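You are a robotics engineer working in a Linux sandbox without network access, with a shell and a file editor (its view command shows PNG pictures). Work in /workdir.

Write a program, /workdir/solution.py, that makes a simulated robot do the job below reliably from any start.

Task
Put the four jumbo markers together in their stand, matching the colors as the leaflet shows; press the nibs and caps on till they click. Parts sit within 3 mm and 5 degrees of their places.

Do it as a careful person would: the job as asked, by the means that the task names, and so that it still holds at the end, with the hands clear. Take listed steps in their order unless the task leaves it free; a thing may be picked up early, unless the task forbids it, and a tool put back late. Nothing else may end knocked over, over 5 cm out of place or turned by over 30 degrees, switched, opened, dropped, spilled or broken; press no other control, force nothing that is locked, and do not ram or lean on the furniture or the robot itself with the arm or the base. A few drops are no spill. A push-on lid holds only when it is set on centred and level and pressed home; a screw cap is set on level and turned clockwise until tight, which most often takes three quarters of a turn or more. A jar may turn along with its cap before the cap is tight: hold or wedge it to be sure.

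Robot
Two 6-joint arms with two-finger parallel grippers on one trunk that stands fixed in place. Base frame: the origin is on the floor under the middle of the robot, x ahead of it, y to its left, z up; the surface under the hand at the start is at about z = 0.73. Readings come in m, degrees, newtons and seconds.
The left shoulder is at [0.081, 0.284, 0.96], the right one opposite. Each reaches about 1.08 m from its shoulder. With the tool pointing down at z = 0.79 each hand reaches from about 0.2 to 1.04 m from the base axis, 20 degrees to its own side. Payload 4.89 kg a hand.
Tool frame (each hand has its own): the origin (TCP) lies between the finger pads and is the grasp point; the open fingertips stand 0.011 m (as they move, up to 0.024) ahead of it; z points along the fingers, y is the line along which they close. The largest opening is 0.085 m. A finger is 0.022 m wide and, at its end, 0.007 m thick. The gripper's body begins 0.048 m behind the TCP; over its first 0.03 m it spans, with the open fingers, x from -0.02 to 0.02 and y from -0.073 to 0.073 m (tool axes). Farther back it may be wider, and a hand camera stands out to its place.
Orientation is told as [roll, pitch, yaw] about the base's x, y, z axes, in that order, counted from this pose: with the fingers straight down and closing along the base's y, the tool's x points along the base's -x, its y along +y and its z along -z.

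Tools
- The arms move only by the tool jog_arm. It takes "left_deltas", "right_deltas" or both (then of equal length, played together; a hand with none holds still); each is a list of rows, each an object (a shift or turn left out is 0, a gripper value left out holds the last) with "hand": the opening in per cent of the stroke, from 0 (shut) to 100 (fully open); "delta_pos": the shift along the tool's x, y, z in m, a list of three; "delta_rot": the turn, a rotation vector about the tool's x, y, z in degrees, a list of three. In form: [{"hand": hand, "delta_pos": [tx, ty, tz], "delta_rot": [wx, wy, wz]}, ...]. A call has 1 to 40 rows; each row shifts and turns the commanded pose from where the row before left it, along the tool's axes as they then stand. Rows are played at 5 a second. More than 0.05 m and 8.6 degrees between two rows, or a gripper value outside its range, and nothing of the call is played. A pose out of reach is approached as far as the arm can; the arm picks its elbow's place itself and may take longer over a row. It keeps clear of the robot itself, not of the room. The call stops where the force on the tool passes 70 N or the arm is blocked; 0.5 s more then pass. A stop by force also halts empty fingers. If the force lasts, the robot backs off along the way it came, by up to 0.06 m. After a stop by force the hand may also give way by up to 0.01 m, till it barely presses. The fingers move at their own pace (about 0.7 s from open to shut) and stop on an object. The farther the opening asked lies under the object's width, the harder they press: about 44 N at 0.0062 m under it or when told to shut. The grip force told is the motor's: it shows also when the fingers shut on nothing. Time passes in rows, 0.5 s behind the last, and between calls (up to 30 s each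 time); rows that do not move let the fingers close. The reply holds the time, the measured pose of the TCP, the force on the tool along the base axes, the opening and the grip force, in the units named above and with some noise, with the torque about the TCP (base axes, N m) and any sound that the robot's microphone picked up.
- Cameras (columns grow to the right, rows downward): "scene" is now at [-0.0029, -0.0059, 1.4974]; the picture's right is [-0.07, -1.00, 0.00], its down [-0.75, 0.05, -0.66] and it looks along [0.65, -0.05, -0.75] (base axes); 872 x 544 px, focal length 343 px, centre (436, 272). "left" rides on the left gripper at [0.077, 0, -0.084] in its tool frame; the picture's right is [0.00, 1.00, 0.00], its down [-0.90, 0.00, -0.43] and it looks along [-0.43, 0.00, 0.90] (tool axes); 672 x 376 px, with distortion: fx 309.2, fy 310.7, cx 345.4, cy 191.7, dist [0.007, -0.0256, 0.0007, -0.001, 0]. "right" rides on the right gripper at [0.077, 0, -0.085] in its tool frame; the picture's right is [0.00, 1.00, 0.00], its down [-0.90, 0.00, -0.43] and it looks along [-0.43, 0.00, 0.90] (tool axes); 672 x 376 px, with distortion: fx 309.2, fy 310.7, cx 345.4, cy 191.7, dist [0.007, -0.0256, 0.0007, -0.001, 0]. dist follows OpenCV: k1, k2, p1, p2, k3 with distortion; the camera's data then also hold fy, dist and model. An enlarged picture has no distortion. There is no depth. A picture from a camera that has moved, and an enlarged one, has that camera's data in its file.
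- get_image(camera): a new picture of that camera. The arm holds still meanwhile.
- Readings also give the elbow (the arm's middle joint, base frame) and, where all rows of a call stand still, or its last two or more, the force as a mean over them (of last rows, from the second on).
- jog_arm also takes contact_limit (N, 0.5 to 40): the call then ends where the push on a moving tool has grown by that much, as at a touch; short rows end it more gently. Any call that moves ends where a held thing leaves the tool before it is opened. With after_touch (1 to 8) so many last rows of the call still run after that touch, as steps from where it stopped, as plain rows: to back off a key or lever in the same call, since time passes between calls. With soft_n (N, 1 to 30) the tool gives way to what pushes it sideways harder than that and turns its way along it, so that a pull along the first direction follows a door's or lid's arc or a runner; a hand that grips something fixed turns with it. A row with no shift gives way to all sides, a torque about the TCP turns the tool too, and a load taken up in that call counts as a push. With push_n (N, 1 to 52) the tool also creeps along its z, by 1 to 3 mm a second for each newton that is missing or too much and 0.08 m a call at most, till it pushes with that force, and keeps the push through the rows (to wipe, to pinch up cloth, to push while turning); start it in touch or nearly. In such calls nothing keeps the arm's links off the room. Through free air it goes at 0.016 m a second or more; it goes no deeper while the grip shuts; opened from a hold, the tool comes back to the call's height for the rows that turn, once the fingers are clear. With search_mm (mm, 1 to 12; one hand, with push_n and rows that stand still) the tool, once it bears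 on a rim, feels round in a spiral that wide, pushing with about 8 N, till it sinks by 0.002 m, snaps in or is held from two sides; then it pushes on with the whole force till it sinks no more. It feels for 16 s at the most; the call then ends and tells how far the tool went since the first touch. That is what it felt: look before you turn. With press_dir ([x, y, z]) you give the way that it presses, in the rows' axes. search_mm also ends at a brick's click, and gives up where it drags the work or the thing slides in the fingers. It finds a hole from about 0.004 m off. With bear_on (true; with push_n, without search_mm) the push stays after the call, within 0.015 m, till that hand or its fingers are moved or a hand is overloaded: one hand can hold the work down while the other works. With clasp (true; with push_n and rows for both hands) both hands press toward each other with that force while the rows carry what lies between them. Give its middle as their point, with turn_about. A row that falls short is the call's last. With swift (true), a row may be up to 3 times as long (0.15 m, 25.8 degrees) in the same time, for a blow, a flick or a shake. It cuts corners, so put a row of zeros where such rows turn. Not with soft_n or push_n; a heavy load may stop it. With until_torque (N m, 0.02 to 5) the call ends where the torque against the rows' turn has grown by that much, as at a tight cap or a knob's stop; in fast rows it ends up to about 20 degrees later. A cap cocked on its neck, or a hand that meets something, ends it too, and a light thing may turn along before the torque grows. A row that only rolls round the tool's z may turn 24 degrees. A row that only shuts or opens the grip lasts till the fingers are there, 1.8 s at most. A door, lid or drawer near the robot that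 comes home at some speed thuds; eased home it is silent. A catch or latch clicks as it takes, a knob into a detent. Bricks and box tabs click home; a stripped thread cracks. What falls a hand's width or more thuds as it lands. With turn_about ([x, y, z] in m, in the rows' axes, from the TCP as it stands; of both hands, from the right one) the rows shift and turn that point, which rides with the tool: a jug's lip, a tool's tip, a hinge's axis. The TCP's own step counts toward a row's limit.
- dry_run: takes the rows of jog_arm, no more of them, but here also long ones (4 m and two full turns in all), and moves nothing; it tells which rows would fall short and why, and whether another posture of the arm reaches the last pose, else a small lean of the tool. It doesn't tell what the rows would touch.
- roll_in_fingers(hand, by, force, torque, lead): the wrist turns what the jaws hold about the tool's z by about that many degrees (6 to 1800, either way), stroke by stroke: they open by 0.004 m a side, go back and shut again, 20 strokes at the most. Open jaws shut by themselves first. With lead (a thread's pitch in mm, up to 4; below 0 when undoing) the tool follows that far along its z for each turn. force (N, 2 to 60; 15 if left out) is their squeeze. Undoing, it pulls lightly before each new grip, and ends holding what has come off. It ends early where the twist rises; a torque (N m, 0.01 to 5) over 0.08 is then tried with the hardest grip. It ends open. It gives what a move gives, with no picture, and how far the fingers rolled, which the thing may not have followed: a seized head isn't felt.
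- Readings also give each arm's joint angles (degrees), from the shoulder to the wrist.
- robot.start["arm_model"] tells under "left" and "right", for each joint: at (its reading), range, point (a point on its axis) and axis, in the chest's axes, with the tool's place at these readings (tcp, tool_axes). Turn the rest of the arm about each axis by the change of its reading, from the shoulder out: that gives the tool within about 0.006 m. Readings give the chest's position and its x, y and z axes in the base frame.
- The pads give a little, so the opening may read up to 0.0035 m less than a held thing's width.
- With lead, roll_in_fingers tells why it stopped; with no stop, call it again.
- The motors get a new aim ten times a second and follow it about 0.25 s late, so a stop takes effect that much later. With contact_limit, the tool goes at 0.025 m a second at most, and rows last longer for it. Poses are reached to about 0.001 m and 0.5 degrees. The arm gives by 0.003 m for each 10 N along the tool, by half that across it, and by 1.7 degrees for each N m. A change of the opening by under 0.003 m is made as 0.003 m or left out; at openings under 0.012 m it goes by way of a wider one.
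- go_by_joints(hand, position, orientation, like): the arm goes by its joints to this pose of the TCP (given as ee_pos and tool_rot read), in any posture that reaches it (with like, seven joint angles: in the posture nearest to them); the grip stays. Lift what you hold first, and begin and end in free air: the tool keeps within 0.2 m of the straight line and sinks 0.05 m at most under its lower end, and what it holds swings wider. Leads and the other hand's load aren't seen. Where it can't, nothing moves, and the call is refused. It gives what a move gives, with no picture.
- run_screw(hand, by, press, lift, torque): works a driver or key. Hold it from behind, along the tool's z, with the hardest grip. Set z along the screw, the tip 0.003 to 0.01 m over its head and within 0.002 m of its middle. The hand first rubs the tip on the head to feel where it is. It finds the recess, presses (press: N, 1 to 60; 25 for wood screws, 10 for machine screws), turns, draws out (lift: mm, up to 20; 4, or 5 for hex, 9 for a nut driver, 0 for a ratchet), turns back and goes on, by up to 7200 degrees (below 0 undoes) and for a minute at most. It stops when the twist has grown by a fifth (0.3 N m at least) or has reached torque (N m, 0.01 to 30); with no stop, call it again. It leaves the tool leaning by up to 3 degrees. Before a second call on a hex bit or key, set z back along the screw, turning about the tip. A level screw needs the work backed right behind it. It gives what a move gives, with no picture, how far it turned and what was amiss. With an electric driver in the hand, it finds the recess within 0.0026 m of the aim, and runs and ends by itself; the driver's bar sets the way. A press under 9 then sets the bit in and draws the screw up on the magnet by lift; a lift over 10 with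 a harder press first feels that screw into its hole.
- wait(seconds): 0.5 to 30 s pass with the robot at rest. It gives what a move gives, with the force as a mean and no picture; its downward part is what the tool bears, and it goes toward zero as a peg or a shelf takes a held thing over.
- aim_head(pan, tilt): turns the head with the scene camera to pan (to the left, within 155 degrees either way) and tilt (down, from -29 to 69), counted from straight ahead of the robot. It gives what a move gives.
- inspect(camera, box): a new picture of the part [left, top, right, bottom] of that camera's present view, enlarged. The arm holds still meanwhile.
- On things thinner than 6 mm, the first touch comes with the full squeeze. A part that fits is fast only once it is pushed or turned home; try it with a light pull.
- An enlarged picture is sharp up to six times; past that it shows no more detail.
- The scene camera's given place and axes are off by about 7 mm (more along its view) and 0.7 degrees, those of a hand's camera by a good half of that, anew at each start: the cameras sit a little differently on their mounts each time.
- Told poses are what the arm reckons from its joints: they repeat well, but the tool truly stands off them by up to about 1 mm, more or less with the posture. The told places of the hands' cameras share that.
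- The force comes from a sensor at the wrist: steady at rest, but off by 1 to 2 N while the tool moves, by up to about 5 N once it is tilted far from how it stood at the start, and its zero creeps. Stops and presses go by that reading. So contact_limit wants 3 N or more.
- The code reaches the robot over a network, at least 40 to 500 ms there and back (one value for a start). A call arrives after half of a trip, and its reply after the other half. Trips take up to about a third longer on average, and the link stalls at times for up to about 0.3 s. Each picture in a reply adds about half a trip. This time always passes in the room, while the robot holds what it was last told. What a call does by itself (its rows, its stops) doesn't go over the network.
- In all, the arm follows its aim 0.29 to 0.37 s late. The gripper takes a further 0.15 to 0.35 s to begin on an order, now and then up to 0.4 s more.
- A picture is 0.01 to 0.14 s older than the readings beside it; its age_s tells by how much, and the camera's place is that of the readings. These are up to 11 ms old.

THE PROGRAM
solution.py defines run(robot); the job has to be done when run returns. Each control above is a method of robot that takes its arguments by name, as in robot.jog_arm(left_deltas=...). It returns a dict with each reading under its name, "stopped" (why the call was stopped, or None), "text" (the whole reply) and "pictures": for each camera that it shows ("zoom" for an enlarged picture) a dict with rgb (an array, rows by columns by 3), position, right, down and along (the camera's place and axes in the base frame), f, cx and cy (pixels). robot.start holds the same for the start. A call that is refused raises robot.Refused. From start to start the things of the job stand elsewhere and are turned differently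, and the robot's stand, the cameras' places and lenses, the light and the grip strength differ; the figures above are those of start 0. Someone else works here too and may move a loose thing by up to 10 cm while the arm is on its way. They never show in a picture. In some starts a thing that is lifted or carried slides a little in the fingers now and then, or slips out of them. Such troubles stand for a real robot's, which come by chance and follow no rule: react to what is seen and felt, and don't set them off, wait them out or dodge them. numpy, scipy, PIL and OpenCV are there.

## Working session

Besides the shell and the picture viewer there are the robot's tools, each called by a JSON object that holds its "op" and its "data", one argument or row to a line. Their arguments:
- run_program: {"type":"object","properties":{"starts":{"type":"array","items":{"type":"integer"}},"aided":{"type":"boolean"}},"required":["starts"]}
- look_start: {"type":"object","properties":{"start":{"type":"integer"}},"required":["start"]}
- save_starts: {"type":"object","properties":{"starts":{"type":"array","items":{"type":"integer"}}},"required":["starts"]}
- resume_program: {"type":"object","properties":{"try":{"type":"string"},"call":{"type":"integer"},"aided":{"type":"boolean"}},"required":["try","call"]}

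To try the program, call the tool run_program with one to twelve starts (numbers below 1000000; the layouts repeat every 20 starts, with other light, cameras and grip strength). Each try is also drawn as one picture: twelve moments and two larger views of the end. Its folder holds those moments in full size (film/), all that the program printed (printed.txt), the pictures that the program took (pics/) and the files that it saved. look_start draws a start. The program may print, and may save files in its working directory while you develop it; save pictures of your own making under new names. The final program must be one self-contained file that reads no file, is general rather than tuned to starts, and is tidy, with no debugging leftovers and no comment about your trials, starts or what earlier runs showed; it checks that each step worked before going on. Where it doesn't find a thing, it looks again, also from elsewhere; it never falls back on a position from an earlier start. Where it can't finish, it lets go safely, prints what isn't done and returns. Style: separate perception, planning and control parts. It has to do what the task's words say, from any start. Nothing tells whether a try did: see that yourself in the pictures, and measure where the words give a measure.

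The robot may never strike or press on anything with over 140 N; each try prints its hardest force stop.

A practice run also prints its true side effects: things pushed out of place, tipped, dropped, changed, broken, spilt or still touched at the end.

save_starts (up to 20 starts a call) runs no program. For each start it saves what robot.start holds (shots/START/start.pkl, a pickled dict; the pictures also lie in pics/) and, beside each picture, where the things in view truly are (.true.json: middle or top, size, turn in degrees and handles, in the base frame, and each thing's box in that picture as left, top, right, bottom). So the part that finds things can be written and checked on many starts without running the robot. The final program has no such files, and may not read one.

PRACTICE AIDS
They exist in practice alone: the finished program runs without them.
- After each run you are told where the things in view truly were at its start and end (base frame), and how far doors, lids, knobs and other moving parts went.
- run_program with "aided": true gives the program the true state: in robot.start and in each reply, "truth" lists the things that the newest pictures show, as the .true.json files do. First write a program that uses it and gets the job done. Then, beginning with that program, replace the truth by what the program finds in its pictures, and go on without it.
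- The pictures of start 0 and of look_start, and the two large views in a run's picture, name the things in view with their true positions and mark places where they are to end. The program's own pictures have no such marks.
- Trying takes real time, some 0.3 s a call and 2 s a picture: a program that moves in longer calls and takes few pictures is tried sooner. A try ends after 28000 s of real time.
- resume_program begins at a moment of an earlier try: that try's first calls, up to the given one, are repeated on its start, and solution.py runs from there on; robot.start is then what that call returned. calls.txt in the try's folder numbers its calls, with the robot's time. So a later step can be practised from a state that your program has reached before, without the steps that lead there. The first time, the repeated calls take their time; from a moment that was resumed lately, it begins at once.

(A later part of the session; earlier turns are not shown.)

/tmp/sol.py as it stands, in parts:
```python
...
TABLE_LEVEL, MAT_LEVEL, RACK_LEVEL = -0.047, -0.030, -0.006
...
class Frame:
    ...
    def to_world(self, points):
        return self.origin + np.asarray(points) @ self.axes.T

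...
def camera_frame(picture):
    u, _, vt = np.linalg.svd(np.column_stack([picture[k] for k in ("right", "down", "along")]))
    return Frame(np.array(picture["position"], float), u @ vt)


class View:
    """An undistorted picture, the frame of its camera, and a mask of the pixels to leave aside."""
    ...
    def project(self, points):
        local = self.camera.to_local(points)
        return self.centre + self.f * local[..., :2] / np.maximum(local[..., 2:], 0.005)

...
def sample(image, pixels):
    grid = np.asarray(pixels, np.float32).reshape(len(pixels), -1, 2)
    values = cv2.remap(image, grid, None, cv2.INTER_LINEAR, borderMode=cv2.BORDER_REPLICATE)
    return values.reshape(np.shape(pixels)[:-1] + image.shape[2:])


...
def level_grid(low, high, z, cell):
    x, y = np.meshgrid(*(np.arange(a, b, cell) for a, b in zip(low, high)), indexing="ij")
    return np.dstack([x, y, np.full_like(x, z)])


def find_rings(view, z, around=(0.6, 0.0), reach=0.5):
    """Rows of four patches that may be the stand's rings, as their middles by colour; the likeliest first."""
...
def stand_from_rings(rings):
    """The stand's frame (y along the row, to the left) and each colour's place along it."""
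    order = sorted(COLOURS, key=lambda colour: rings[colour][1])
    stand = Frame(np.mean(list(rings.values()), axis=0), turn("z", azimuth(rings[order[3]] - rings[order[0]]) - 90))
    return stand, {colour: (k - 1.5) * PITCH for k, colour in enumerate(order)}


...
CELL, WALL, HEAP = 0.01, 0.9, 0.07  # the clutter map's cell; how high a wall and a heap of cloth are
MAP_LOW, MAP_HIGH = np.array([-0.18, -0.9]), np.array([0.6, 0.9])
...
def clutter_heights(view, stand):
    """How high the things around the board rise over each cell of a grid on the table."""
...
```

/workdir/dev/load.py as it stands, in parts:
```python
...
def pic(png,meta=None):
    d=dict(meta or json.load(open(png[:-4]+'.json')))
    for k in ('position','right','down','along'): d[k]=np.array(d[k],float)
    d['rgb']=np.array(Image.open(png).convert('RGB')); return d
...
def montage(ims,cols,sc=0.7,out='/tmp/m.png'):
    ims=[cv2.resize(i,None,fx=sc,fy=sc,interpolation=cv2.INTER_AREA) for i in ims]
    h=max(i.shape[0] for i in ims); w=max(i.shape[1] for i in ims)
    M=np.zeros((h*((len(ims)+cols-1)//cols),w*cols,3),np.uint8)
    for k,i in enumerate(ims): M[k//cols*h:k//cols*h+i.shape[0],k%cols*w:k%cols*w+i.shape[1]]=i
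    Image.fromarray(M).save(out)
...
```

```bash
cd /workdir; cat src/f_job.py
```

```text
# ======================================================================================
# The job
# ======================================================================================

ROUNDS = 6  # tries at each part
HEAD_AIMS = ((0, 50), (15, 50), (-15, 50), (0, 62), (0, 38))
RING_VIEWS = ((70, 0, 0.27), (0, 30, 0.24), (-70, 0, 0.27), (0, -30, 0.22), (0, 0, 0.18), (35, 20, 0.3), (-35, -15, 0.3))
SEARCH_SPOTS = ((-0.01, 0.25), (-0.1, 0.08), (0.13, 0.33), (-0.08, 0.48), (0.1, 0.1), (0.18, 0.5))  # x, y on the hand's side
LINE_UPS, TOUCHES, NUDGE = 3, 5, 0.7 * MM  # for a part that catches on a rim
HOLD_PUSH, TOP_PUSH, LIGHT_PUSH = 16, 55, 8  # N
ENTERED, SEATED = 3 * MM, 2 * MM  # how far past the rim, and how near its seat, a part has to be


class Job:
    def __init__(self, robot):
        self.link = Link(robot)
        self.arms = {hand: Arm(self.link, hand) for hand in HANDS}
        self.board, self.arm = None, None  # the arm at work; the other one is parked
        self.home = set()  # the parts that were seen in their seats
        self.misses = collections.Counter()  # how often each part escaped a grasp

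    def work(self):
        self.find_board()
        for hand in HANDS:
            self.use(hand)
            self.calibrate()
            with contextlib.suppress(Setback):
                self.survey(SEARCH_SPOTS[0])
        for name in STEPS:
            for attempt, colour in itertools.product(range(ROUNDS), self.order(name)):
                if (name, colour) not in self.home and self.is_due(name, colour):
                    try:
                        self.assemble(name, colour, attempt)
                    except Setback as setback:
                        print(f"{colour} {name}: {setback}")
                        self.let_go()
                        if (name, colour) in self.board.loose:
                            self.board.forget_around(self.board.loose[name, colour].pose.foot)

    def order(self, name):
        """The colours, those whose parts lie on the side of the arm at work first."""
        def far(colour):
            part = self.board.loose.get((name, colour))
            return part is None or self.board.hands_for(part.pose.foot)[0] != self.arm.hand
        return sorted(COLOURS, key=far)

    def is_due(self, name, colour):
        return all((earlier, colour) in self.home for earlier in STEPS[:STEPS.index(name)])

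    def undone(self):
        return [f"{colour} {name}" for name in STEPS for colour in COLOURS if (name, colour) not in self.home]

    # ---- Getting to know the table

    def find_board(self):
        for hand, arm in self.arms.items():
            arm.move(Frame(np.array([0.36, 0.33 * HANDS[hand], 1.2]), TOOL_DOWN))
        for pan, tilt in HEAD_AIMS:
            view = self.link.scene()
            for stand, slots in map(stand_from_rings, itertools.islice(find_rings(view, TABLE_HINT - TABLE_LEVEL), 4)):
                close = self.link.scene(view.project(stand.origin), 0.36 * view.scale(stand.origin))
                if len(ring_outlines(close, stand)) > 1:
                    self.board = Board(stand, slots, clutter_heights(view, stand))
                    return
            self.link.call("aim_head", pan=pan, tilt=tilt)
        raise Setback("the stand wasn't found")

    def park(self, arm):
        spot = self.board.frame.to_world([0, 0.36 * HANDS[arm.hand], 0])
        if np.linalg.norm(arm.tool.origin[1:] - (spot[1], 1.2)) > 0.02:
            arm.travel([Frame(np.array([x, spot[1], 1.2]), TOOL_DOWN) for x in (0.36, 0.42)], Obstacles(self.board))

    def use(self, hand):
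        """Put this arm to work, with the other one out of its way."""
        for arm in self.arms.values():
            if arm.hand != hand:
                self.park(arm)
        self.arm = self.arms[hand]

    def calibrate(self):
        """Measure the camera's mount and the stand's place by looking at the rings from several sides."""
        arm, board, sightings = self.arm, self.board, []
        for yaw, tilt, distance in RING_VIEWS:
            axes = tool_axes(board.yaw + yaw * HANDS[arm.hand], tilt)
            eye = arm.mount.origin + distance * arm.mount.axes @ unit(np.array([0, -0.1, 1]))
            with contextlib.suppress(Setback):
                arm.travel([Frame(board.frame.origin - axes @ eye, axes)], Obstacles(board))
                view = arm.look(board.frame.origin, 0.42 if yaw else 0.28)
                outlines = ring_outlines(view, board.frame)
                sightings += [(arm.tool, view, outlines)] if len(outlines) > 2 else []
            if len(sightings) >= 4:
                mount, stand, error = calibrate(sightings, arm.mount, board.frame, board.slots)
                if error < 0.4 * MM:
                    break
        else:
            raise Setback(f"the {arm.hand} hand's camera couldn't be checked on the stand")
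        arm.mount = mount
        if arm.hand == next(iter(HANDS)):
            board.place(stand)
        else:
            arm.offset = board.frame.origin - stand.origin

    def view_from(self, points, ways, distance, width, without=()):
        """Look at the points from the first of these directions that the arm can take."""
        arm, board = self.arm, self.board
        goals = viewpoints(arm.hand, arm.tool, arm.mount, points, ways, distance, width, Obstacles(board, without))
        arm.travel(goals, Obstacles(board))
        arm.open(STROKE)
        return arm.look(points.mean(axis=0), width)

    def note_parts(self, view):
        """Update the loose parts from this view, and give those that it shows by name and colour."""
        board = self.board
        cut_off = [(KINDS[part.name].pieces, part.pose) for part in board.loose.values() if not in_full_view(view, part)]
        clear = view.without(board.marker_solids() + cut_off)
        seen = {(part.name, colour): part for colour in COLOURS for part in find_parts(clear, colour, board)
                if in_full_view(view, part)}
        for key, part in list(seen.items()):
            if key in board.loose and part.share < min(0.7, board.loose[key].share):
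                continue
            board.loose = {other: known for other, known in board.loose.items()
                           if known.colour != part.colour or other in seen or not clash(view, known, part)}
            board.loose[key] = part
        return seen

    def survey(self, spot):
        board = self.board
        target = board.frame.to_world([(spot[0], spot[1] * HANDS[self.arm.hand], 0.09)])
        ways = [sight_line(board.yaw + 180, elevation) for elevation in (84, 75, 65)]
        return self.note_parts(self.view_from(target, ways, 0.33, 0.52))

    def search(self, key):
        """Look over the table until the part is found, on the side of the arm at work first."""
        hands = sorted(HANDS, key=lambda hand: hand != self.arm.hand)
        for spots, hand in itertools.product((SEARCH_SPOTS[:2], SEARCH_SPOTS[2:]), hands):
            self.use(hand)
            for spot in spots:
                with contextlib.suppress(Setback):
                    if key in self.survey(spot) and self.board.loose[key].share > 0.7:
                        return
        if key not in self.board.loose:
            raise Setback("it is nowhere to be seen")

    def locate(self, name, colour):
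        """The part's sighting, measured well enough to plan a grasp."""
        key, kind, board = (name, colour), KINDS[name], self.board
        if key not in board.loose:
            self.search(key)
        part = board.loose[key]
        if board.in_rack(part.pose):
            return part
        self.use(board.hands_for(part.pose.foot)[0])
        ends, views = part.pose.at(np.array([[-0.015], [kind.length + 0.015]])) + 0.005 * UP, []
        for end in (0, 180):
            ways = [sight_line(azimuth(part.pose.axis) + end + aside, elevation)
                    for elevation in (42, 52, 62, 75) for aside in (15, -15, 35, -35)]
            views.append(self.view_from(ends, ways, 0.2, 0.1 + kind.length, [key]))
        found = [seen[key] for seen in map(self.note_parts, views) if key in seen]
        part = orient(views, found or [part], board)
        if part.share < 0.55:
            board.loose.pop(key, None)
            raise Setback("it isn't where it was seen before")
        board.loose[key] = part
        return part

    # ---- Taking and laying down

    def fetch(self, name, colour):
        """Take a part in a hold that suits its marker, first moving it into the open if need be."""
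        for _ in range(3):
            part = self.locate(name, colour)
            grasp, direct = self.approach(part)
            self.pick(part, grasp)
            if direct:
                return
            self.lay_down()
        raise Setback("it couldn't be brought into the open")

    def approach(self, part):
        """Bring a hand over the part; gives its grasp, and whether that leads straight to the marker."""
        plans = pick_plans(part, self.board)
        tried = list(itertools.islice(plans, 4 * self.misses[part.name, part.colour]))
        for hand, grasp, direct in itertools.chain(plans, tried[::-1]):
            self.use(hand)
            self.arm.open(grasp.opening)
            ready = grasp.ready(part.pose)
            with contextlib.suppress(NoWay):
                self.arm.travel([ready], Obstacles(self.board), grasp.tool(part.pose).origin - ready.origin)
                return grasp, direct
        raise Setback("the fingers have no room to take it")

    def pick(self, part, grasp):
        """From above the part: look at it once more, take it and lift it."""
        arm, board, key = self.arm, self.board, (part.name, part.colour)
        before = part.pose.at(grasp.height)
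        part = refine([arm.look(part.pose.at(0.6 * grasp.kind.length), 0.06 + grasp.kind.length)], part, board)
        if part.share < 0.5 or np.linalg.norm(part.pose.at(grasp.height) - before) > 8 * MM:
            del board.loose[key]
            raise Setback("it isn't where it was seen before")
        board.loose[key] = part
        goal, ready = grasp.tool(part.pose), grasp.ready(part.pose)
        arm.settle(ready.shifted(-0.015 * UP))
        self.misses[key] += 1
        if arm.lower(goal) and arm.tool.origin[2] > goal.origin[2] + 2 * MM:
            raise Setback("the fingers met something on the way down")
        arm.shut()
        if not -3.5 * MM < arm.width - grasp.width < 2.5 * MM:
            arm.open(grasp.opening)
            raise Setback("the fingers didn't close on it as they should")
        arm.load = Load(board.loose.pop(key), grasp, grasp.held(part.pose, arm.tool))
        self.misses[key] -= 1
        arm.move(ready, step=0.015)

    def lay_down(self):
        """Lay the held part on a free spot of the mat, or else put it back where it was."""
        arm, board, load = self.arm, self.board, self.arm.load
        back = tool_for(load.held, load.part.pose, tool_angles(load.grasp.tool(load.part.pose).axes)[0])
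        spots = itertools.chain(lay_downs(arm.hand, load.grasp, load.held, board), [back])
        above = arm.travel((spot.shifted(0.045 * UP) for spot in spots), Obstacles(board))
        arm.settle(above.shifted(-0.012 * UP))
        self.set_down(0.034)

    def set_down(self, depth):
        """Lower the held part until it rests, by `depth` at the most, and let go of it."""
        arm, load, rest = self.arm, self.arm.load, self.arm.force
        arm.feed(depth, TOUCH, rest)
        arm.ease(rest)
        part = Sighting(load.part.name, load.part.colour, load.held.moved_by(arm.tool), 0.5)
        self.board.loose[part.name, part.colour] = part
        arm.open(load.grasp.opening)
        arm.shift(0.05 * UP)

    def let_go(self):
        """After a setback: get the hand clear, and put down what it still holds."""
        arm = self.arm
        with contextlib.suppress(Setback):
            arm.shift(0.04 * UP, 5 * MM, contact_limit=2 * TOUCH)
        for put_down in (self.lay_down, lambda: self.set_down(arm.tool.origin[2] - self.board.level(TABLE_LEVEL))):
            with contextlib.suppress(Setback):
                if arm.load:
                    put_down()

    # ---- Putting together

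    def assemble(self, name, colour, attempt):
        """Get one part into its place, and check that it is there."""
        kind, clicks = KINDS[name], self.link.clicks
        proud = self.inspect_marker(name, colour) if attempt else None
        if proud is None:
            self.fetch(name, colour)
            clicks = self.link.clicks
            self.insert(kind, colour, STEPS.index(name))
            proud = self.inspect_marker(name, colour)
        if proud is None:
            raise Setback("it isn't on its marker")
        if self.link.clicks == clicks if kind.clicks else proud > SEATED:
            self.press_home(name, colour, proud)
            proud = self.inspect_marker(name, colour)
        if proud is None or proud > SEATED:
            raise Setback("it hasn't gone home")
        if kind.clicks and self.link.clicks == clicks and (attempt == 0 or proud > SEATED / 3):
            raise Setback("it hasn't clicked")
        self.home.add((name, colour))

    def line_up(self, kind, colour, step):
        """Hold the part over its marker and measure both; gives the tool's yaw there."""
        arm, board, load = self.arm, self.board, self.arm.load
        marker, top = board.markers[colour], board.markers[colour].at(marker_top(step))
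        aside = 0.025 if abs(load.held.axis[0]) < 0.4 else 0.0  # lets the camera see past an upright hand's load
        goal = arm.travel((tool_for(load.held, Pose(top + 0.055 * UP + aside * heading(yaw), UP), yaw)
                           for yaw in seating_yaws(arm.hand, kind, load.held, colour, board)), Obstacles(board))
        yaw = tool_angles(goal.axes)[0]
        high = arm.look(top + 0.05 * UP + aside / 2 * heading(yaw), 0.26)
        load.held, share = pose_in_hand(high.without([(marker_pieces(step), marker)]), arm.tool, colour, kind, load.held)
        if share < 0.45:
            raise Setback("it can't be made out in the fingers")
        views = [high.without([(kind.pieces, load.held.moved_by(arm.tool))])]
        arm.move(tool_for(load.held, Pose(top + 0.015 * UP + aside * heading(yaw), UP), yaw), step=0.02)
        views.append(arm.look(top, 0.18).without([(kind.pieces, load.held.moved_by(arm.tool))]))
        marker, share = marker_pose(views, colour, step, marker)
        if share < 0.45:
            raise Setback("its marker can't be made out")
        board.markers[colour] = marker
        return yaw

    def insert(self, kind, colour, step):
        """Bring the held part down into or onto its marker, and let go of it there."""
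        arm, board = self.arm, self.board
        clear, depth = marker_top(step) - kind.mouth, kind.mouth - kind.seat - kind.release
        for _ in range(LINE_UPS):
            yaw = self.line_up(kind, colour, step)
            mouth = board.markers[colour].at(kind.mouth)
            arm.settle(tool_for(arm.load.held, Pose(mouth + (clear + 3 * MM) * UP, UP), yaw))
            rest = arm.wrench()
            if self.enter(kind, mouth, yaw, rest):
                spare = 0 if kind.release else 1.5 * MM
                arm.feed(depth + spare - arm.sunk(mouth), HOLD_PUSH if kind.clicks else LIGHT_PUSH, rest[0])
                arm.ease(rest[0])
                if arm.sunk(mouth) > depth - 0.015:
                    board.done[colour] = step + 1
                    arm.open(2 * kind.radius + PLAYS[1])
                    arm.shift((max(kind.length - kind.grip, 0.02) + 0.03) * UP)
                    return
            arm.shift((arm.sunk(mouth) + clear + 0.02) * UP, 5 * MM)
        raise Setback("it catches on its marker")

    def enter(self, kind, mouth, yaw, rest):
        """Lower the held part past the rim; where it lands on that, lift it and try again nearer the middle."""
        arm = self.arm
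        for _ in range(TOUCHES):
            arm.feed(ENTERED + 1.5 * MM - arm.sunk(mouth), LIGHT_PUSH, rest[0])
            if arm.sunk(mouth) > ENTERED:
                return True
            foot = arm.load.held.moved_by(arm.tool).foot
            rim = unit(arm.touch_point(rest, foot[2]) - foot)
            arm.ease(rest[0])
            mouth = mouth + (NUDGE if kind.clicks else -NUDGE) * rim  # a sleeve goes toward the touch, a rod away
            arm.shift(2.5 * MM * UP)
            arm.settle(tool_for(arm.load.held, Pose(np.array([*mouth[:2], foot[2] + 2.5 * MM]), UP), yaw))
        return False

    def inspect_marker(self, name, colour):
        """How far the part stands proud of its seat, or None if it isn't on its marker."""
        board, step = self.board, STEPS.index(name)
        top, views = marker_top(step + 1), []
        ends = board.markers[colour].at(np.array([[-0.012], [top + 0.016]]))
        for side in (1, -1):
            ways = [sight_line(board.yaw + 180 + side * aside, elevation) for elevation in (38, 48) for aside in (32, 20, 8)]
            views.append(self.view_from(ends, ways, 0.2, 0.08 + 1.5 * top, [colour]))
        board.markers[colour], proud = seating(views, colour, name, board.markers[colour])
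        board.done[colour] = step + (proud is not None)
        return proud

    def press_home(self, name, colour, proud):
        """Press on the part from above: on a nib's shoulder with the neck between the fingertips, else on its top."""
        arm, board, kind = self.arm, self.board, KINDS[name]
        width, height = (2 * NECK_RADIUS, NECK[0]) if name == "nib" else (0.0, kind.length)
        point, opening = board.markers[colour].at(kind.seat + proud + height), width and width + 6 * MM
        arm.open(opening)
        goal = arm.travel((Frame(point + UP * (tip_reach(width) + 0.04), tool_axes(yaw))
                           for yaw in press_yaws(arm.hand, point, opening, colour, board)), Obstacles(board))
        arm.settle(goal.shifted(-0.012 * UP))
        rest = arm.force
        arm.lower(goal.shifted(-0.038 * UP))
        if width:
            arm.shut()
        arm.feed(max(proud, 0) + 7 * MM, TOP_PUSH if kind.clicks else LIGHT_PUSH, rest)
        arm.ease(rest)
        if width:
            arm.open(opening)
        arm.shift(0.045 * UP)

    def finish(self):
        """Leave the hands empty and clear of the table."""
        if self.arm:
            if self.arm.load:
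                self.let_go()
            with contextlib.suppress(Setback):
                self.park(self.arm)


def run(robot):
    job = Job(robot)
    try:
        job.work()
    except Setback as setback:
        print(f"Stopped: {setback}")
    finally:
        job.finish()
    undone = job.undone()
    print(f"Not done: {', '.join(undone)}." if undone else "All four markers are put together.")
```

```bash
cd /workdir; cat dev/load.py; echo ------; cat dev/z_debug.py; echo ------; cat dev/t12.py; echo -----; cat dev/t16.py; echo -----; cat dev/t17.py; cat dev/ed.py; ls runs shots | head -100
```

```text
import sys,json,glob,types,pickle,numpy as np,cv2,time
from PIL import Image
src=''.join(open(f).read() for f in sorted(glob.glob('/workdir/src/*.py')))
open('/tmp/sol.py','w').write(src); sys.path.insert(0,'/tmp'); sys.dont_write_bytecode=True
import sol
from sol import *
def pic(png,meta=None):
    d=dict(meta or json.load(open(png[:-4]+'.json')))
    for k in ('position','right','down','along'): d[k]=np.array(d[k],float)
    d['rgb']=np.array(Image.open(png).convert('RGB')); return d
class Try:
    def __init__(s,d):
        s.d=d; s.p=pickle.load(open(d+'/dbg.pkl','rb')); o,a,sl=s.p['board']
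        p=pic(sorted(glob.glob(d+'/pics/*_scene.png'))[-1]); v=View(p,camera_frame(p)); st,_=stand_from_rings(next(find_rings(v,0.777)))
        s.files=dict(zip(sorted(s.p['views']),sorted(glob.glob(d+'/pics/*_zoom.png'),key=lambda f:int(f.split('/')[-1].split('_')[0]))[-len(s.p['views']):]))
        s.heights=clutter_heights(v,st); s.board=Board(Frame(o,a),sl,s.heights)
    def tool(s,n): return Frame(*s.p['views'][n]['tool'])
    def view(s,n):
        m=s.p['views'][n]; v=View(pic(s.files[n]),Frame(*m['camera'])); v.n=n
        return v.without(hulls=s.tool(n).to_world(finger_points(min(m['width'],STROKE))))
def show(v,models,tag=''):
    im=((np.clip(v.rgb,0,255)/255)**0.7*255).astype(np.uint8).copy()
    im[cv2.morphologyEx(v.hidden.astype(np.uint8),cv2.MORPH_GRADIENT,np.ones((2,2)))>0]=(255,128,0)
    for pieces,pose in models:
        for u in v.project(colour_edges(v,pieces,pose)[0])[::2]: cv2.circle(im,tuple(np.round(u*16).astype(int)),10,(255,255,255),-1,cv2.LINE_AA,4)
    cv2.putText(im,f'{v.n} {tag}',(5,20),0,0.6,(255,255,0),2); return im
def montage(ims,cols,sc=0.7,out='/tmp/m.png'):
    ims=[cv2.resize(i,None,fx=sc,fy=sc,interpolation=cv2.INTER_AREA) for i in ims]
    h=max(i.shape[0] for i in ims); w=max(i.shape[1] for i in ims)
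    M=np.zeros((h*((len(ims)+cols-1)//cols),w*cols,3),np.uint8)
    for k,i in enumerate(ims): M[k//cols*h:k//cols*h+i.shape[0],k%cols*w:k%cols*w+i.shape[1]]=i
    Image.fromarray(M).save(out)
np.set_printoptions(precision=1,suppress=True,linewidth=170)
------


# ---------------- dev wrapper (not part of the final program)
import time as _time, pickle as _pickle, traceback as _tb
np.set_printoptions(precision=1, suppress=True, linewidth=200)
_D = dict(job=None, n=0, calls=0, truth={}, views={}, depth=0, tag='')
def _log(*a):
    t = _D['job'].link.readings['t'] if _D['job'] else 0
    with open('log.txt', 'a') as f: print(f"{t:6.1f} #{_D['calls']:<4}", *a, file=f)
_NAMES = dict(barrel='jumbo barrel', core='ink core', nib='jumbo nib', cap='jumbo cap')
def _true(name, colour):
    return _D['truth'].get(f'{colour} {_NAMES[name]}')
def _err(name, colour, pose):
    t = _true(name, colour)
    return '' if t is None or t['call'] < _D['calls'] - 1 else f"err {(pose.at(KINDS[name].length / 2) - t['centre']) * 1000} tilt {t['tilt']}"
def _b(p): return _D['job'].board.frame.to_local(p) * 1000
def _ps(pose): return f"{_b(pose.foot)} az {azimuth(pose.axis):.0f} lean {angle_between(pose.axis, UP):.1f}"
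def _wrap(owner, name, after=None, before=None):
    old = getattr(owner, name) if owner else globals()[name]
    def new(*a, **k):
        if before: before(*a, **k)
        r = old(*a, **k)
        if after: after(r, *a, **k)
        return r
    setattr(owner, name, new) if owner else globals().__setitem__(name, new)
def _called(r, link, control, **k):
    _D['calls'] += 1
    t = r.get('truth')
    if t is not None and r.get('pictures'):
        for x in (t['things'] if isinstance(t, dict) else t): _D['truth'][x['name']] = dict(x, call=_D['calls'])
    extra = [l[:150] for l in r['text'].split('\n') if not l.startswith(('left', 'right', 'chest', 'head', 't:', 'truth'))]
    if control == 'dry_run':
        if 'short' in r['text']: _log('  dry', r['text'][:200])
    elif control == 'jog_arm':
        h = 'left' if 'left_deltas' in k else 'right'
        if _D['depth'] or r['stopped'] or extra:
            a = _D['job'].arms[h]
            _log('   ', h[0], _b(a.tool.origin) if _D['job'].board else '', tool_angles(a.tool.axes), 'F', a.force, 'w %.1f' % (a.width * 1000), [x[:6] for x in k if 'deltas' not in x], (r['stopped'] or '')[:70].replace('the force on the tool changed', 'touch'), [e for e in extra if not e.startswith('stopped')])
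_wrap(Link, 'call', _called)
def _looked(v, arm, target, width):
    v.n = _D['calls']; _D['views'][v.n] = dict(camera=(v.camera.origin, v.camera.axes), tool=(arm.tool.origin, arm.tool.axes), width=arm.width, hand=arm.hand)
_wrap(Arm, 'look', _looked)
def _draw(tag, views, models):
    for v in views:
        im = np.clip(v.rgb, 0, 255) / 255; im = (im ** 0.7 * 255).astype(np.uint8).copy()
        im[cv2.morphologyEx(v.hidden.astype(np.uint8), cv2.MORPH_GRADIENT, np.ones((2, 2))) > 0] = (255, 128, 0)
        for pieces, pose in models:
            p, n = colour_edges(v, pieces, pose)
            for u in v.project(p)[::2]: cv2.circle(im, tuple(np.round(u * 16).astype(int)), 10, (255, 255, 255), -1, cv2.LINE_AA, 4)
        cv2.putText(im, f'{v.n} {tag}', (5, 20), 0, 0.6, (255, 255, 0), 2)
        cv2.imwrite(f'o_{v.n:04d}_{tag.split()[0]}.jpg', im[..., ::-1], [1, 85])
def _deep(d):
    def f(*a, **k): _D['depth'] += d
    return f
for _n in ('feed', 'ease'):
    _wrap(Arm, _n, _deep(-1), lambda arm, *a, _n=_n: (_log('  ' + _n, *[np.round(x, 4) for x in a]), _deep(1)()))
_wrap(Job, '__init__', lambda r, job, robot: _D.update(job=job))
_wrap(Job, 'find_board', lambda r, job: _log('board', job.board.frame.origin * 1000, job.board.yaw))
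_wrap(None, 'calibrate', lambda r, s, *a: _log('cal', [len(o) for _, _, o in s], r[0].origin * 1000, r[1].origin * 1000, 'res %.2f' % (r[2] * 1000)))
def _noted(seen, job, view):
    _log(' seen', view.n, '; '.join(f"{c[0]}{n[:2]} {p.share:.2f}" for (n, c), p in seen.items()))
    for (n, c), p in seen.items():
        t = _true(n, c)
        if t and np.linalg.norm(p.pose.at(KINDS[n].length / 2) - t['centre']) > 0.005: _log('   !! wrong', n, c, _ps(p.pose), _err(n, c, p.pose))
    _draw('seen', [view], [(KINDS[n].pieces, p.pose) for (n, c), p in seen.items()])
_wrap(Job, 'note_parts', _noted)
def _oriented(p, views, parts, board):
    k = KINDS[p.name]
    hol = [(v.n, e, round(float(hollowness(v, q)), 2)) for v in views for e, q in (('foot', p.pose), ('head', p.pose.flipped(k.length))) if angle_between(v.camera.origin - q.foot, -q.axis) < 75] if p.name == 'cap' else ''
    _log(' orient', p.colour, p.name, _ps(p.pose), '%.2f' % p.share, _err(p.name, p.colour, p.pose), hol); _draw('orient', views, [(k.pieces, p.pose)])
    _D.setdefault('orient', []).append(([v.n for v in views], p.name, p.colour, p.pose.foot, p.pose.axis))
_wrap(None, 'orient', _oriented)
def _refined(p, views, part, board, level=0):
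    if len(views) == 1 and part.share:
        _log(' refine', views[0].n, _ps(p.pose), 'moved', (p.pose.at(KINDS[p.name].grip) - part.pose.at(KINDS[p.name].grip)) * 1000, '%.2f' % p.share, _err(p.name, p.colour, p.pose)); _draw('ready', views, [(KINDS[p.name].pieces, p.pose)])
_wrap(None, 'refine', _refined)
_wrap(Job, 'pick', lambda r, job, p, g: _log(' picked w %.1f g %.0f' % (job.arm.width * 1000, job.arm.reading('grasp_force'))), lambda job, p, g: _log(' pick', job.arm.hand, f'w {g.width*1000:.0f} play {g.play*1000:.0f} h {g.height*1000:.0f} yaw {g.yaw:.0f} tilt {g.tilt:.0f} roll {g.roll}'))
def _inhand(r, view, tool, colour, kind, held):
    name = [n for n in KINDS if KINDS[n] is kind][0]; w = r[0].moved_by(tool); o = held.moved_by(tool)
    _log(' held', view.n, 'foot change', (w.foot - o.foot) * 1000, 'axis', np.degrees(w.axis - o.axis), '%.2f' % r[1], _err(name, colour, w)); _draw('held', [view], [(kind.pieces, w)])
_wrap(None, 'pose_in_hand', _inhand)
def _marked(r, views, colour, step, exp):
    m = KINDS[STEPS[step]].mouth
    _log(' target', views[-1].n, _b(r[0].at(m)), 'change', (r[0].at(m) - exp.at(m)) * 1000, 'lean', np.degrees(r[0].axis[:2]), '%.2f' % r[1]); _draw('target', views, [(marker_pieces(step), r[0])])
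_wrap(None, 'marker_pose', _marked)
def _seated(r, views, colour, name, exp):
    k = KINDS[name]; t = _true(name, colour)
    _log(' seating', views[0].n, _b(r[0].foot), 'lean', np.degrees(r[0].axis[:2]), 'proud', None if r[1] is None else round(r[1] * 1000, 2), 'true', t and (round((t['centre'][2] - k.length / 2 - k.seat - 0.777) * 1000, 1), t['tilt']))
    _draw('seating', views, [(marker_pieces(STEPS.index(name) + 1), Pose(r[0].at(r[1] or 0), r[0].axis))])
_wrap(None, 'seating', _seated)
_wrap(Job, 'assemble', None, lambda job, n, c, a: (_D.update(depth=0), _log('==', c, n, a)))
_wrap(Job, 'lay_down', lambda r, job: _log(' laid down'))
_wrap(Job, 'press_home', None, lambda job, *a: _log(' top press'))
_wrap(Setback, '__init__', None, lambda s, *a: _log('noway' if isinstance(s, NoWay) else 'SETBACK', *a[:not isinstance(s, NoWay)]))
_wrap(Arm, 'touch_point', lambda r, arm, rest, level: _log(' rim', (r - arm.load.held.moved_by(arm.tool).foot) * 1000, 'foot', _b(arm.load.held.moved_by(arm.tool).foot)))
_run = run
def run(robot):
    t0 = _time.process_time()
    try: _run(robot)
    except Exception: print(_tb.format_exc()[-1200:]); raise
    finally:
        _log('end cpu %.0f' % (_time.process_time() - t0))
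        j = _D['job']
        _pickle.dump(dict(views=_D['views'], orient=_D.get('orient'), board=j.board and (j.board.frame.origin, j.board.frame.axes, j.board.slots)), open('dbg.pkl', 'wb'))
------
from load import *
fs=sorted(glob.glob('runs/01[023]*/pics/*_scene.png'))
fs=[f for f in fs if not f.endswith('000_scene.png')][:14]+sorted(glob.glob('shots/3*/pics/000_scene.png'))
ims=[]
for f in fs:
    p=pic(f); v=View(p,camera_frame(p)); rs=list(find_rings(v,0.777))
    st=[stand_from_rings(r)[0] for r in rs]
    try:
        t=json.load(open(f[:-4]+'.true.json')); t=t['things'] if isinstance(t,dict) else t
        c=[np.array(x['centre']) for x in t if x['name']=='yellow jumbo barrel']; c=[c[0]+[-0.07,-0.161,-0.012]] if c else []
    except Exception as e: c=[]
    print(f.split('/')[1],[(s.origin[:2]*1000).astype(int).tolist() for s in st],c and (c[0][:2]*1000).astype(int).tolist())
    if not st and not c: continue
    s=Frame(c[0],np.eye(3)) if c and (not st or np.linalg.norm(st[0].origin-c[0])>0.03) else st[0]
    h=clutter_heights(v,s); g=level_grid(MAP_LOW,MAP_HIGH,TABLE_LEVEL,CELL)
    im=sample(v.rgb,v.project(s.to_world(g))); im[h>0]=im[h>0]*0.5+np.where(h[h>0,None]>0.3,(128,0,0),(0,0,128))
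    ims.append(im[::-1,::-1].astype(np.uint8))
montage(ims,5,1.7)
-----
from load import *
T=Try('runs/016_start238'); b=T.board
o=[o for o in T.p['orient'] if o[1:3]==('nib','yellow')][0]; pose=Pose(*o[3:]); k=KINDS['nib']
g=[g for g in direct_grasps(k,pose,b) if abs(g.tilt+28)<1][0]; held=g.held(pose,g.tool(pose))
v=T.view(352); tool=T.tool(352)
import sol
old=sol.fit
def f(*a,**kw):
    r=old(*a,**kw); print((r[0].foot-held.moved_by(tool).foot)*1000,np.degrees(r[0].axis),round(r[1],2),len(colour_edges(v,k.pieces,r[0])[0])); return r
sol.fit=f
r=pose_in_hand(v,tool,'yellow',k,held)
ims=[cv2.resize(show(v,[(k.pieces,p.moved_by(tool))])[130:376,200:470],None,fx=2.4,fy=2.4) for p in (held,r[0])]
montage(ims,2,1.0)
-----
from load import *
T=Try('runs/016_start233'); b=T.board
for c in COLOURS: b.done[c]=3
o=[o for o in T.p['orient'] if o[1:3]==('nib','blue')][0]; pose=Pose(*o[3:]); k=KINDS['nib']
ob=Obstacles(b); room=b.room.copy()
def gaps(g):
    t=g.tool(pose); return min(clearance('left',t.shifted(UP*r),hand_spheres(g.opening),ob) for r in (0,.012,.03,.045))*1000
G=other_grasps(k,pose,b)
a=np.array([gaps(g) for g in G]); b.room=room*0+1; c=np.array([gaps(g) for g in G]); b.room=room
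for i in np.argsort(-np.minimum(c,2)-0.01*a)[:6]: g=G[i]; print('%.1f %.1f'%(a[i],c[i]),g.width,g.play,g.height,g.yaw,g.tilt,g.roll)
for i in np.argsort(-a)[:4]: g=G[i]; print('%.1f %.1f'%(a[i],c[i]),g.width,g.play,g.height,g.yaw,g.tilt,g.roll)
i0=int((0.10-MAP_LOW[0])/CELL); j0=int((0.15-MAP_LOW[1])/CELL); print((T.heights[i0:i0+14,j0:j0+18][::-1,::-1]*100).astype(int))
T=Try('runs/016_start237'); b=T.board; b.done['yellow']=1
for n in (333,339,342,345):
    v=T.view(n); k=KINDS['core']
    ax=heading(-86); true=Pose(np.array([0.738,0.031,0.7352])-ax*0.044,ax)
    g=refine([v],Sighting('core','yellow',true,0),b)
    print(n,'patches',[(b.frame.to_local(v.on_level(p,0.735))[:2]*1000).astype(int).tolist() for p in colour_patches(v,'yellow',b)],'share %.2f'%g.share,np.round(overlap(v,'yellow',k.pieces,g.pose),2),b.frame.to_local(g.pose.foot)*1000,azimuth(g.pose.axis).round(),'body tint',sample(v.tint('yellow'),v.project(g.pose.at(np.array([[.02],[.044],[.07]])))).round(2).tolist())
i0=int((0.10-MAP_LOW[0])/CELL); j0=int((-0.04-MAP_LOW[1])/CELL); print((T.heights[i0:i0+14,j0:j0+14][::-1,::-1]*100).astype(int))
import re
def sub(path, old, new, count=1):
    path='/workdir/src/'+path; s=open(path).read(); assert old in s, (path, old); open(path,'w').write(s.replace(old,new,count))
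def swap(path, name, new):
    """replace a top-level function/class or a method (4 spaces) by name"""
    path='/workdir/src/'+path; s=open(path).read()
    m=re.search(r'^( *)(?:def|class) '+name+r'\b', s, flags=re.M); assert m, name
    ind=m.group(1); rest=s[m.end():]
    e=re.search(r'\n+(?=^ {0,%d}\S)'%len(ind), rest, flags=re.M)
    end=m.end()+(e.start() if e else len(rest.rstrip('\n')))
    open(path,'w').write(s[:m.start()]+new.strip('\n')+s[end:])
runs:
002_start1
003_start0
004_start2
005_start2
006_start2
007_start2
008_start101
008_start103
008_start107
008_start112
008_start114
008_start119
009_start101
010_start103
010_start107
010_start112
010_start114
011_start112
012_start201
013_start201
013_start202
013_start203
013_start207
013_start212
013_start214
015_start202
015_start204
015_start210
015_start214
016_start220
016_start222
016_start225
016_start226
016_start228
016_start229
016_start233
016_start234
016_start235
016_start236
016_start237
016_start238

shots:
0
1
10
11
12
13
14
15
16
17
18
19
2
3
300
301
302
303
304
305
306
307
308
309
310
311
312
313
314
315
316
317
318
319
4
5
6
7
8
9
```

```bash
cd /workdir; cat > dev/t18.py <<'E'
from load import *
ims=[]
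for d in sorted(glob.glob('runs/016_*')):
    fs=sorted(glob.glob(d+'/pics/*_scene.png')); p=pic(fs[-1]); v=View(p,camera_frame(p)); st,_=stand_from_rings(next(find_rings(v,0.777)))
    g=level_grid((0.05,-0.45),(0.33,0.45),TABLE_LEVEL,0.002)
    im=sample(v.rgb,v.project(st.to_world(g))).astype(np.uint8).copy()
    h=clutter_heights(v,st)
    idx=np.round((g[...,:2]-MAP_LOW)/CELL).astype(int); m=(h[idx[...,0],idx[...,1]]>0).astype(np.uint8)
    im[cv2.morphologyEx(m,cv2.MORPH_GRADIENT,np.ones((2,2)))>0]=(255,0,0)
    im=np.ascontiguousarray(im[::-1,::-1]); cv2.putText(im,d[-3:]+' %.2f'%st.origin[0],(5,20),0,0.6,(255,255,0),2)
    ims.append(im)
montage(ims,3,1.15)
E
python dev/t18.py
```

```text
(no output)
```

View /tmp/m.png

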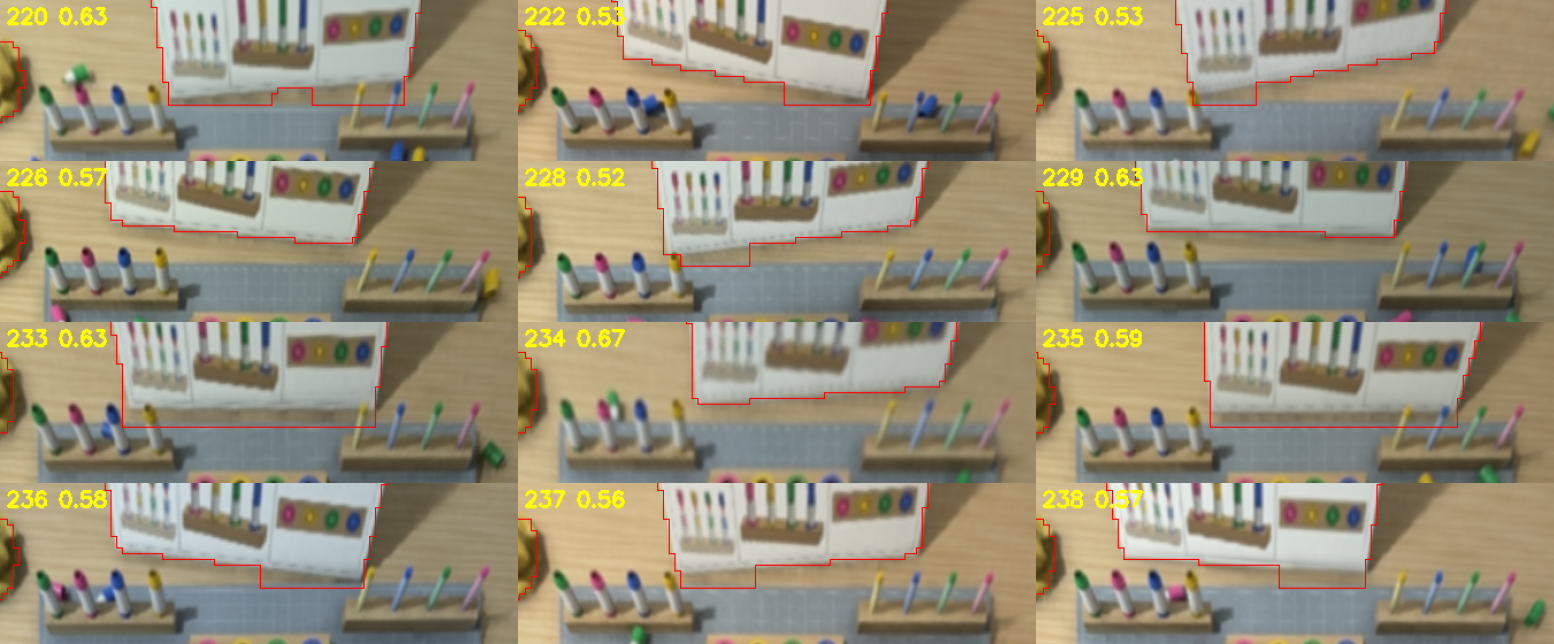

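```bash
cd /workdir; for f in runs/*/log.txt; do grep -n "slipped" $f | while read l; do n=${l%%:*}; echo "$f: $(head -$n $f | grep '==' | tail -1)"; tail -n +$n $f | grep -m2 -E " orient|!! wrong" | cut -c1-150; done; done; grep -l "slip" runs/*/printed.txt
```

```text
runs/016_start222/log.txt:  696.4 #385  == yellow nib 0
 746.8 #411     !! wrong nib green [-100.8  309.6  -19.9] az -102 lean 90.2 err [ -5.1 -24.4  -0.5] tilt 90
 746.8 #411   orient green nib [-105.9  286.8  -19.5] az 77 lean 90.0 1.00 err [ 0.2 -0.3 -0.1] tilt 90 
runs/016_start237/log.txt:  294.0 #219  == yellow core 0
 420.5 #311     !! wrong cap yellow [-105.8   41.9  -30.1] az 156 lean 1.3 err [-125.6  455.    24.3] tilt 90
 447.0 #333     !! wrong core yellow [157.  109.1 -47. ] az -178 lean 0.3 err [-15.2  82.6  39.3] tilt 90
runs/016_start238/log.txt:  457.6 #311  == pink nib 0
 505.1 #339     !! wrong nib yellow [ 13.3 159.  -20.1] az 115 lean 90.2 err [-10.2  21.5  -0.3] tilt 90
 505.1 #339   orient yellow nib [  2.9 180.4 -20.2] az -65 lean 90.0 0.96 err [-0.1 -0.5 -0.4] tilt 90 
runs/016_start222/printed.txt
runs/016_start237/printed.txt
runs/016_start238/printed.txt
```

```bash
cd /workdir; grep -n -B12 -A3 "slipped" runs/016_start237/log.txt | cut -c1-170 | head -40; grep -n -B8 -A3 "slipped" runs/016_start222/log.txt | cut -c1-170 | head -30
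```

```text
81- 267.4 #202   target 202 [-1.2 84.7 60.4] change [ 0.7 -1.2  0.7] lean [-0.5  0.5] 0.87
82- 275.1 #208    feed 0.0072 8 [ 0.5 -0.2 -0.1]
83- 277.0 #209      r [ -1.6  85.2 149.4] [-0.6 -0.1  0.1] F [0.3 0.  0.4] w 10.5 ['contac']  []
84- 277.0 #209    feed 0.0632 8 [ 0.5 -0.2 -0.1]
85- 284.5 #210      r [-1.4 85.9 85.8] [-0.6 -0.1  0.1] F [ 0.7 -0.1  0.1] w 10.5 ['contac']  []
86- 284.5 #210    ease [ 0.5 -0.2 -0.1]
87- 294.0 #219   seating 216 [-0.2 84.3 -0.3] lean [-0.5  0.6] proud 0.36 true (0.0, 0)
88- 294.0 #219  == yellow core 0
89- 298.7 #222   pick right w 10 play 14 h 80 yaw -0 tilt 0 roll 0.0
90- 298.7 #223   refine 223 [  70.7 -160.6  -29.7] az -95 lean 0.0 moved [-0.6 -0.9  0.3] 1.00 err [0.2 0.3 0.7] tilt 0
91- 309.5 #229   picked w 10.5 g 39
92- 311.3 #231      r [ 26.   29.1 207.6] [-0.7 -0.1 -0.3] F [ 0.4 -0.4 -0.9] w 0.0 [] stopped in row 6 (right hand): the held thing left the tool; the comma ['heard: thu
93: 311.3 #231  SETBACK it slipped out of the fingers
94- 314.0 #232  == green core 0
95- 318.4 #235   pick right w 10 play 14 h 80 yaw -0 tilt 0 roll 0.0
96- 318.4 #236   refine 236 [  71.2 -272.7  -29.7] az -62 lean 0.1 moved [-0.6 -0.5  0.3] 1.00 err [0.1 0.2 0.7] tilt 0
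159- 707.1 #391   seen 388 yni 0.70
160- 707.1 #391     !! wrong nib yellow [-158.5   82.   -19.9] az 61 lean 90.0 err [11.3 21.6 -0.5] tilt 90
161- 707.1 #391   seen 391 yni 1.00
162- 707.1 #391   orient yellow nib [-146.9  102.5  -19.6] az -120 lean 90.0 1.00 err [-0.6  0.3 -0.2] tilt 90 
163- 715.0 #394   pick left w 20 play 14 h 12 yaw 0 tilt -45 roll 0.0
164- 715.0 #395   refine 395 [-146.9  102.5  -19.3] az -119 lean 90.1 moved [ 0.  -0.1  0.2] 0.99 err [-0.5  0.2  0. ] tilt 90
165- 728.7 #401   picked w 19.5 g 44
166- 731.1 #403      l [-125.1   71.6   67.1] [-92.6 -24.6  -0.3] F [ 2.3  0.7 -0.7] w 0.0 [] stopped in row 5 (left hand): the held thing left the tool; the comman []
167: 731.1 #403  SETBACK it slipped out of the fingers
168- 734.2 #404  == green nib 0
169- 746.8 #411   seen 408 gni 0.72
170- 746.8 #411     !! wrong nib green [-100.8  309.6  -19.9] az -102 lean 90.2 err [ -5.1 -24.4  -0.5] tilt 90
```

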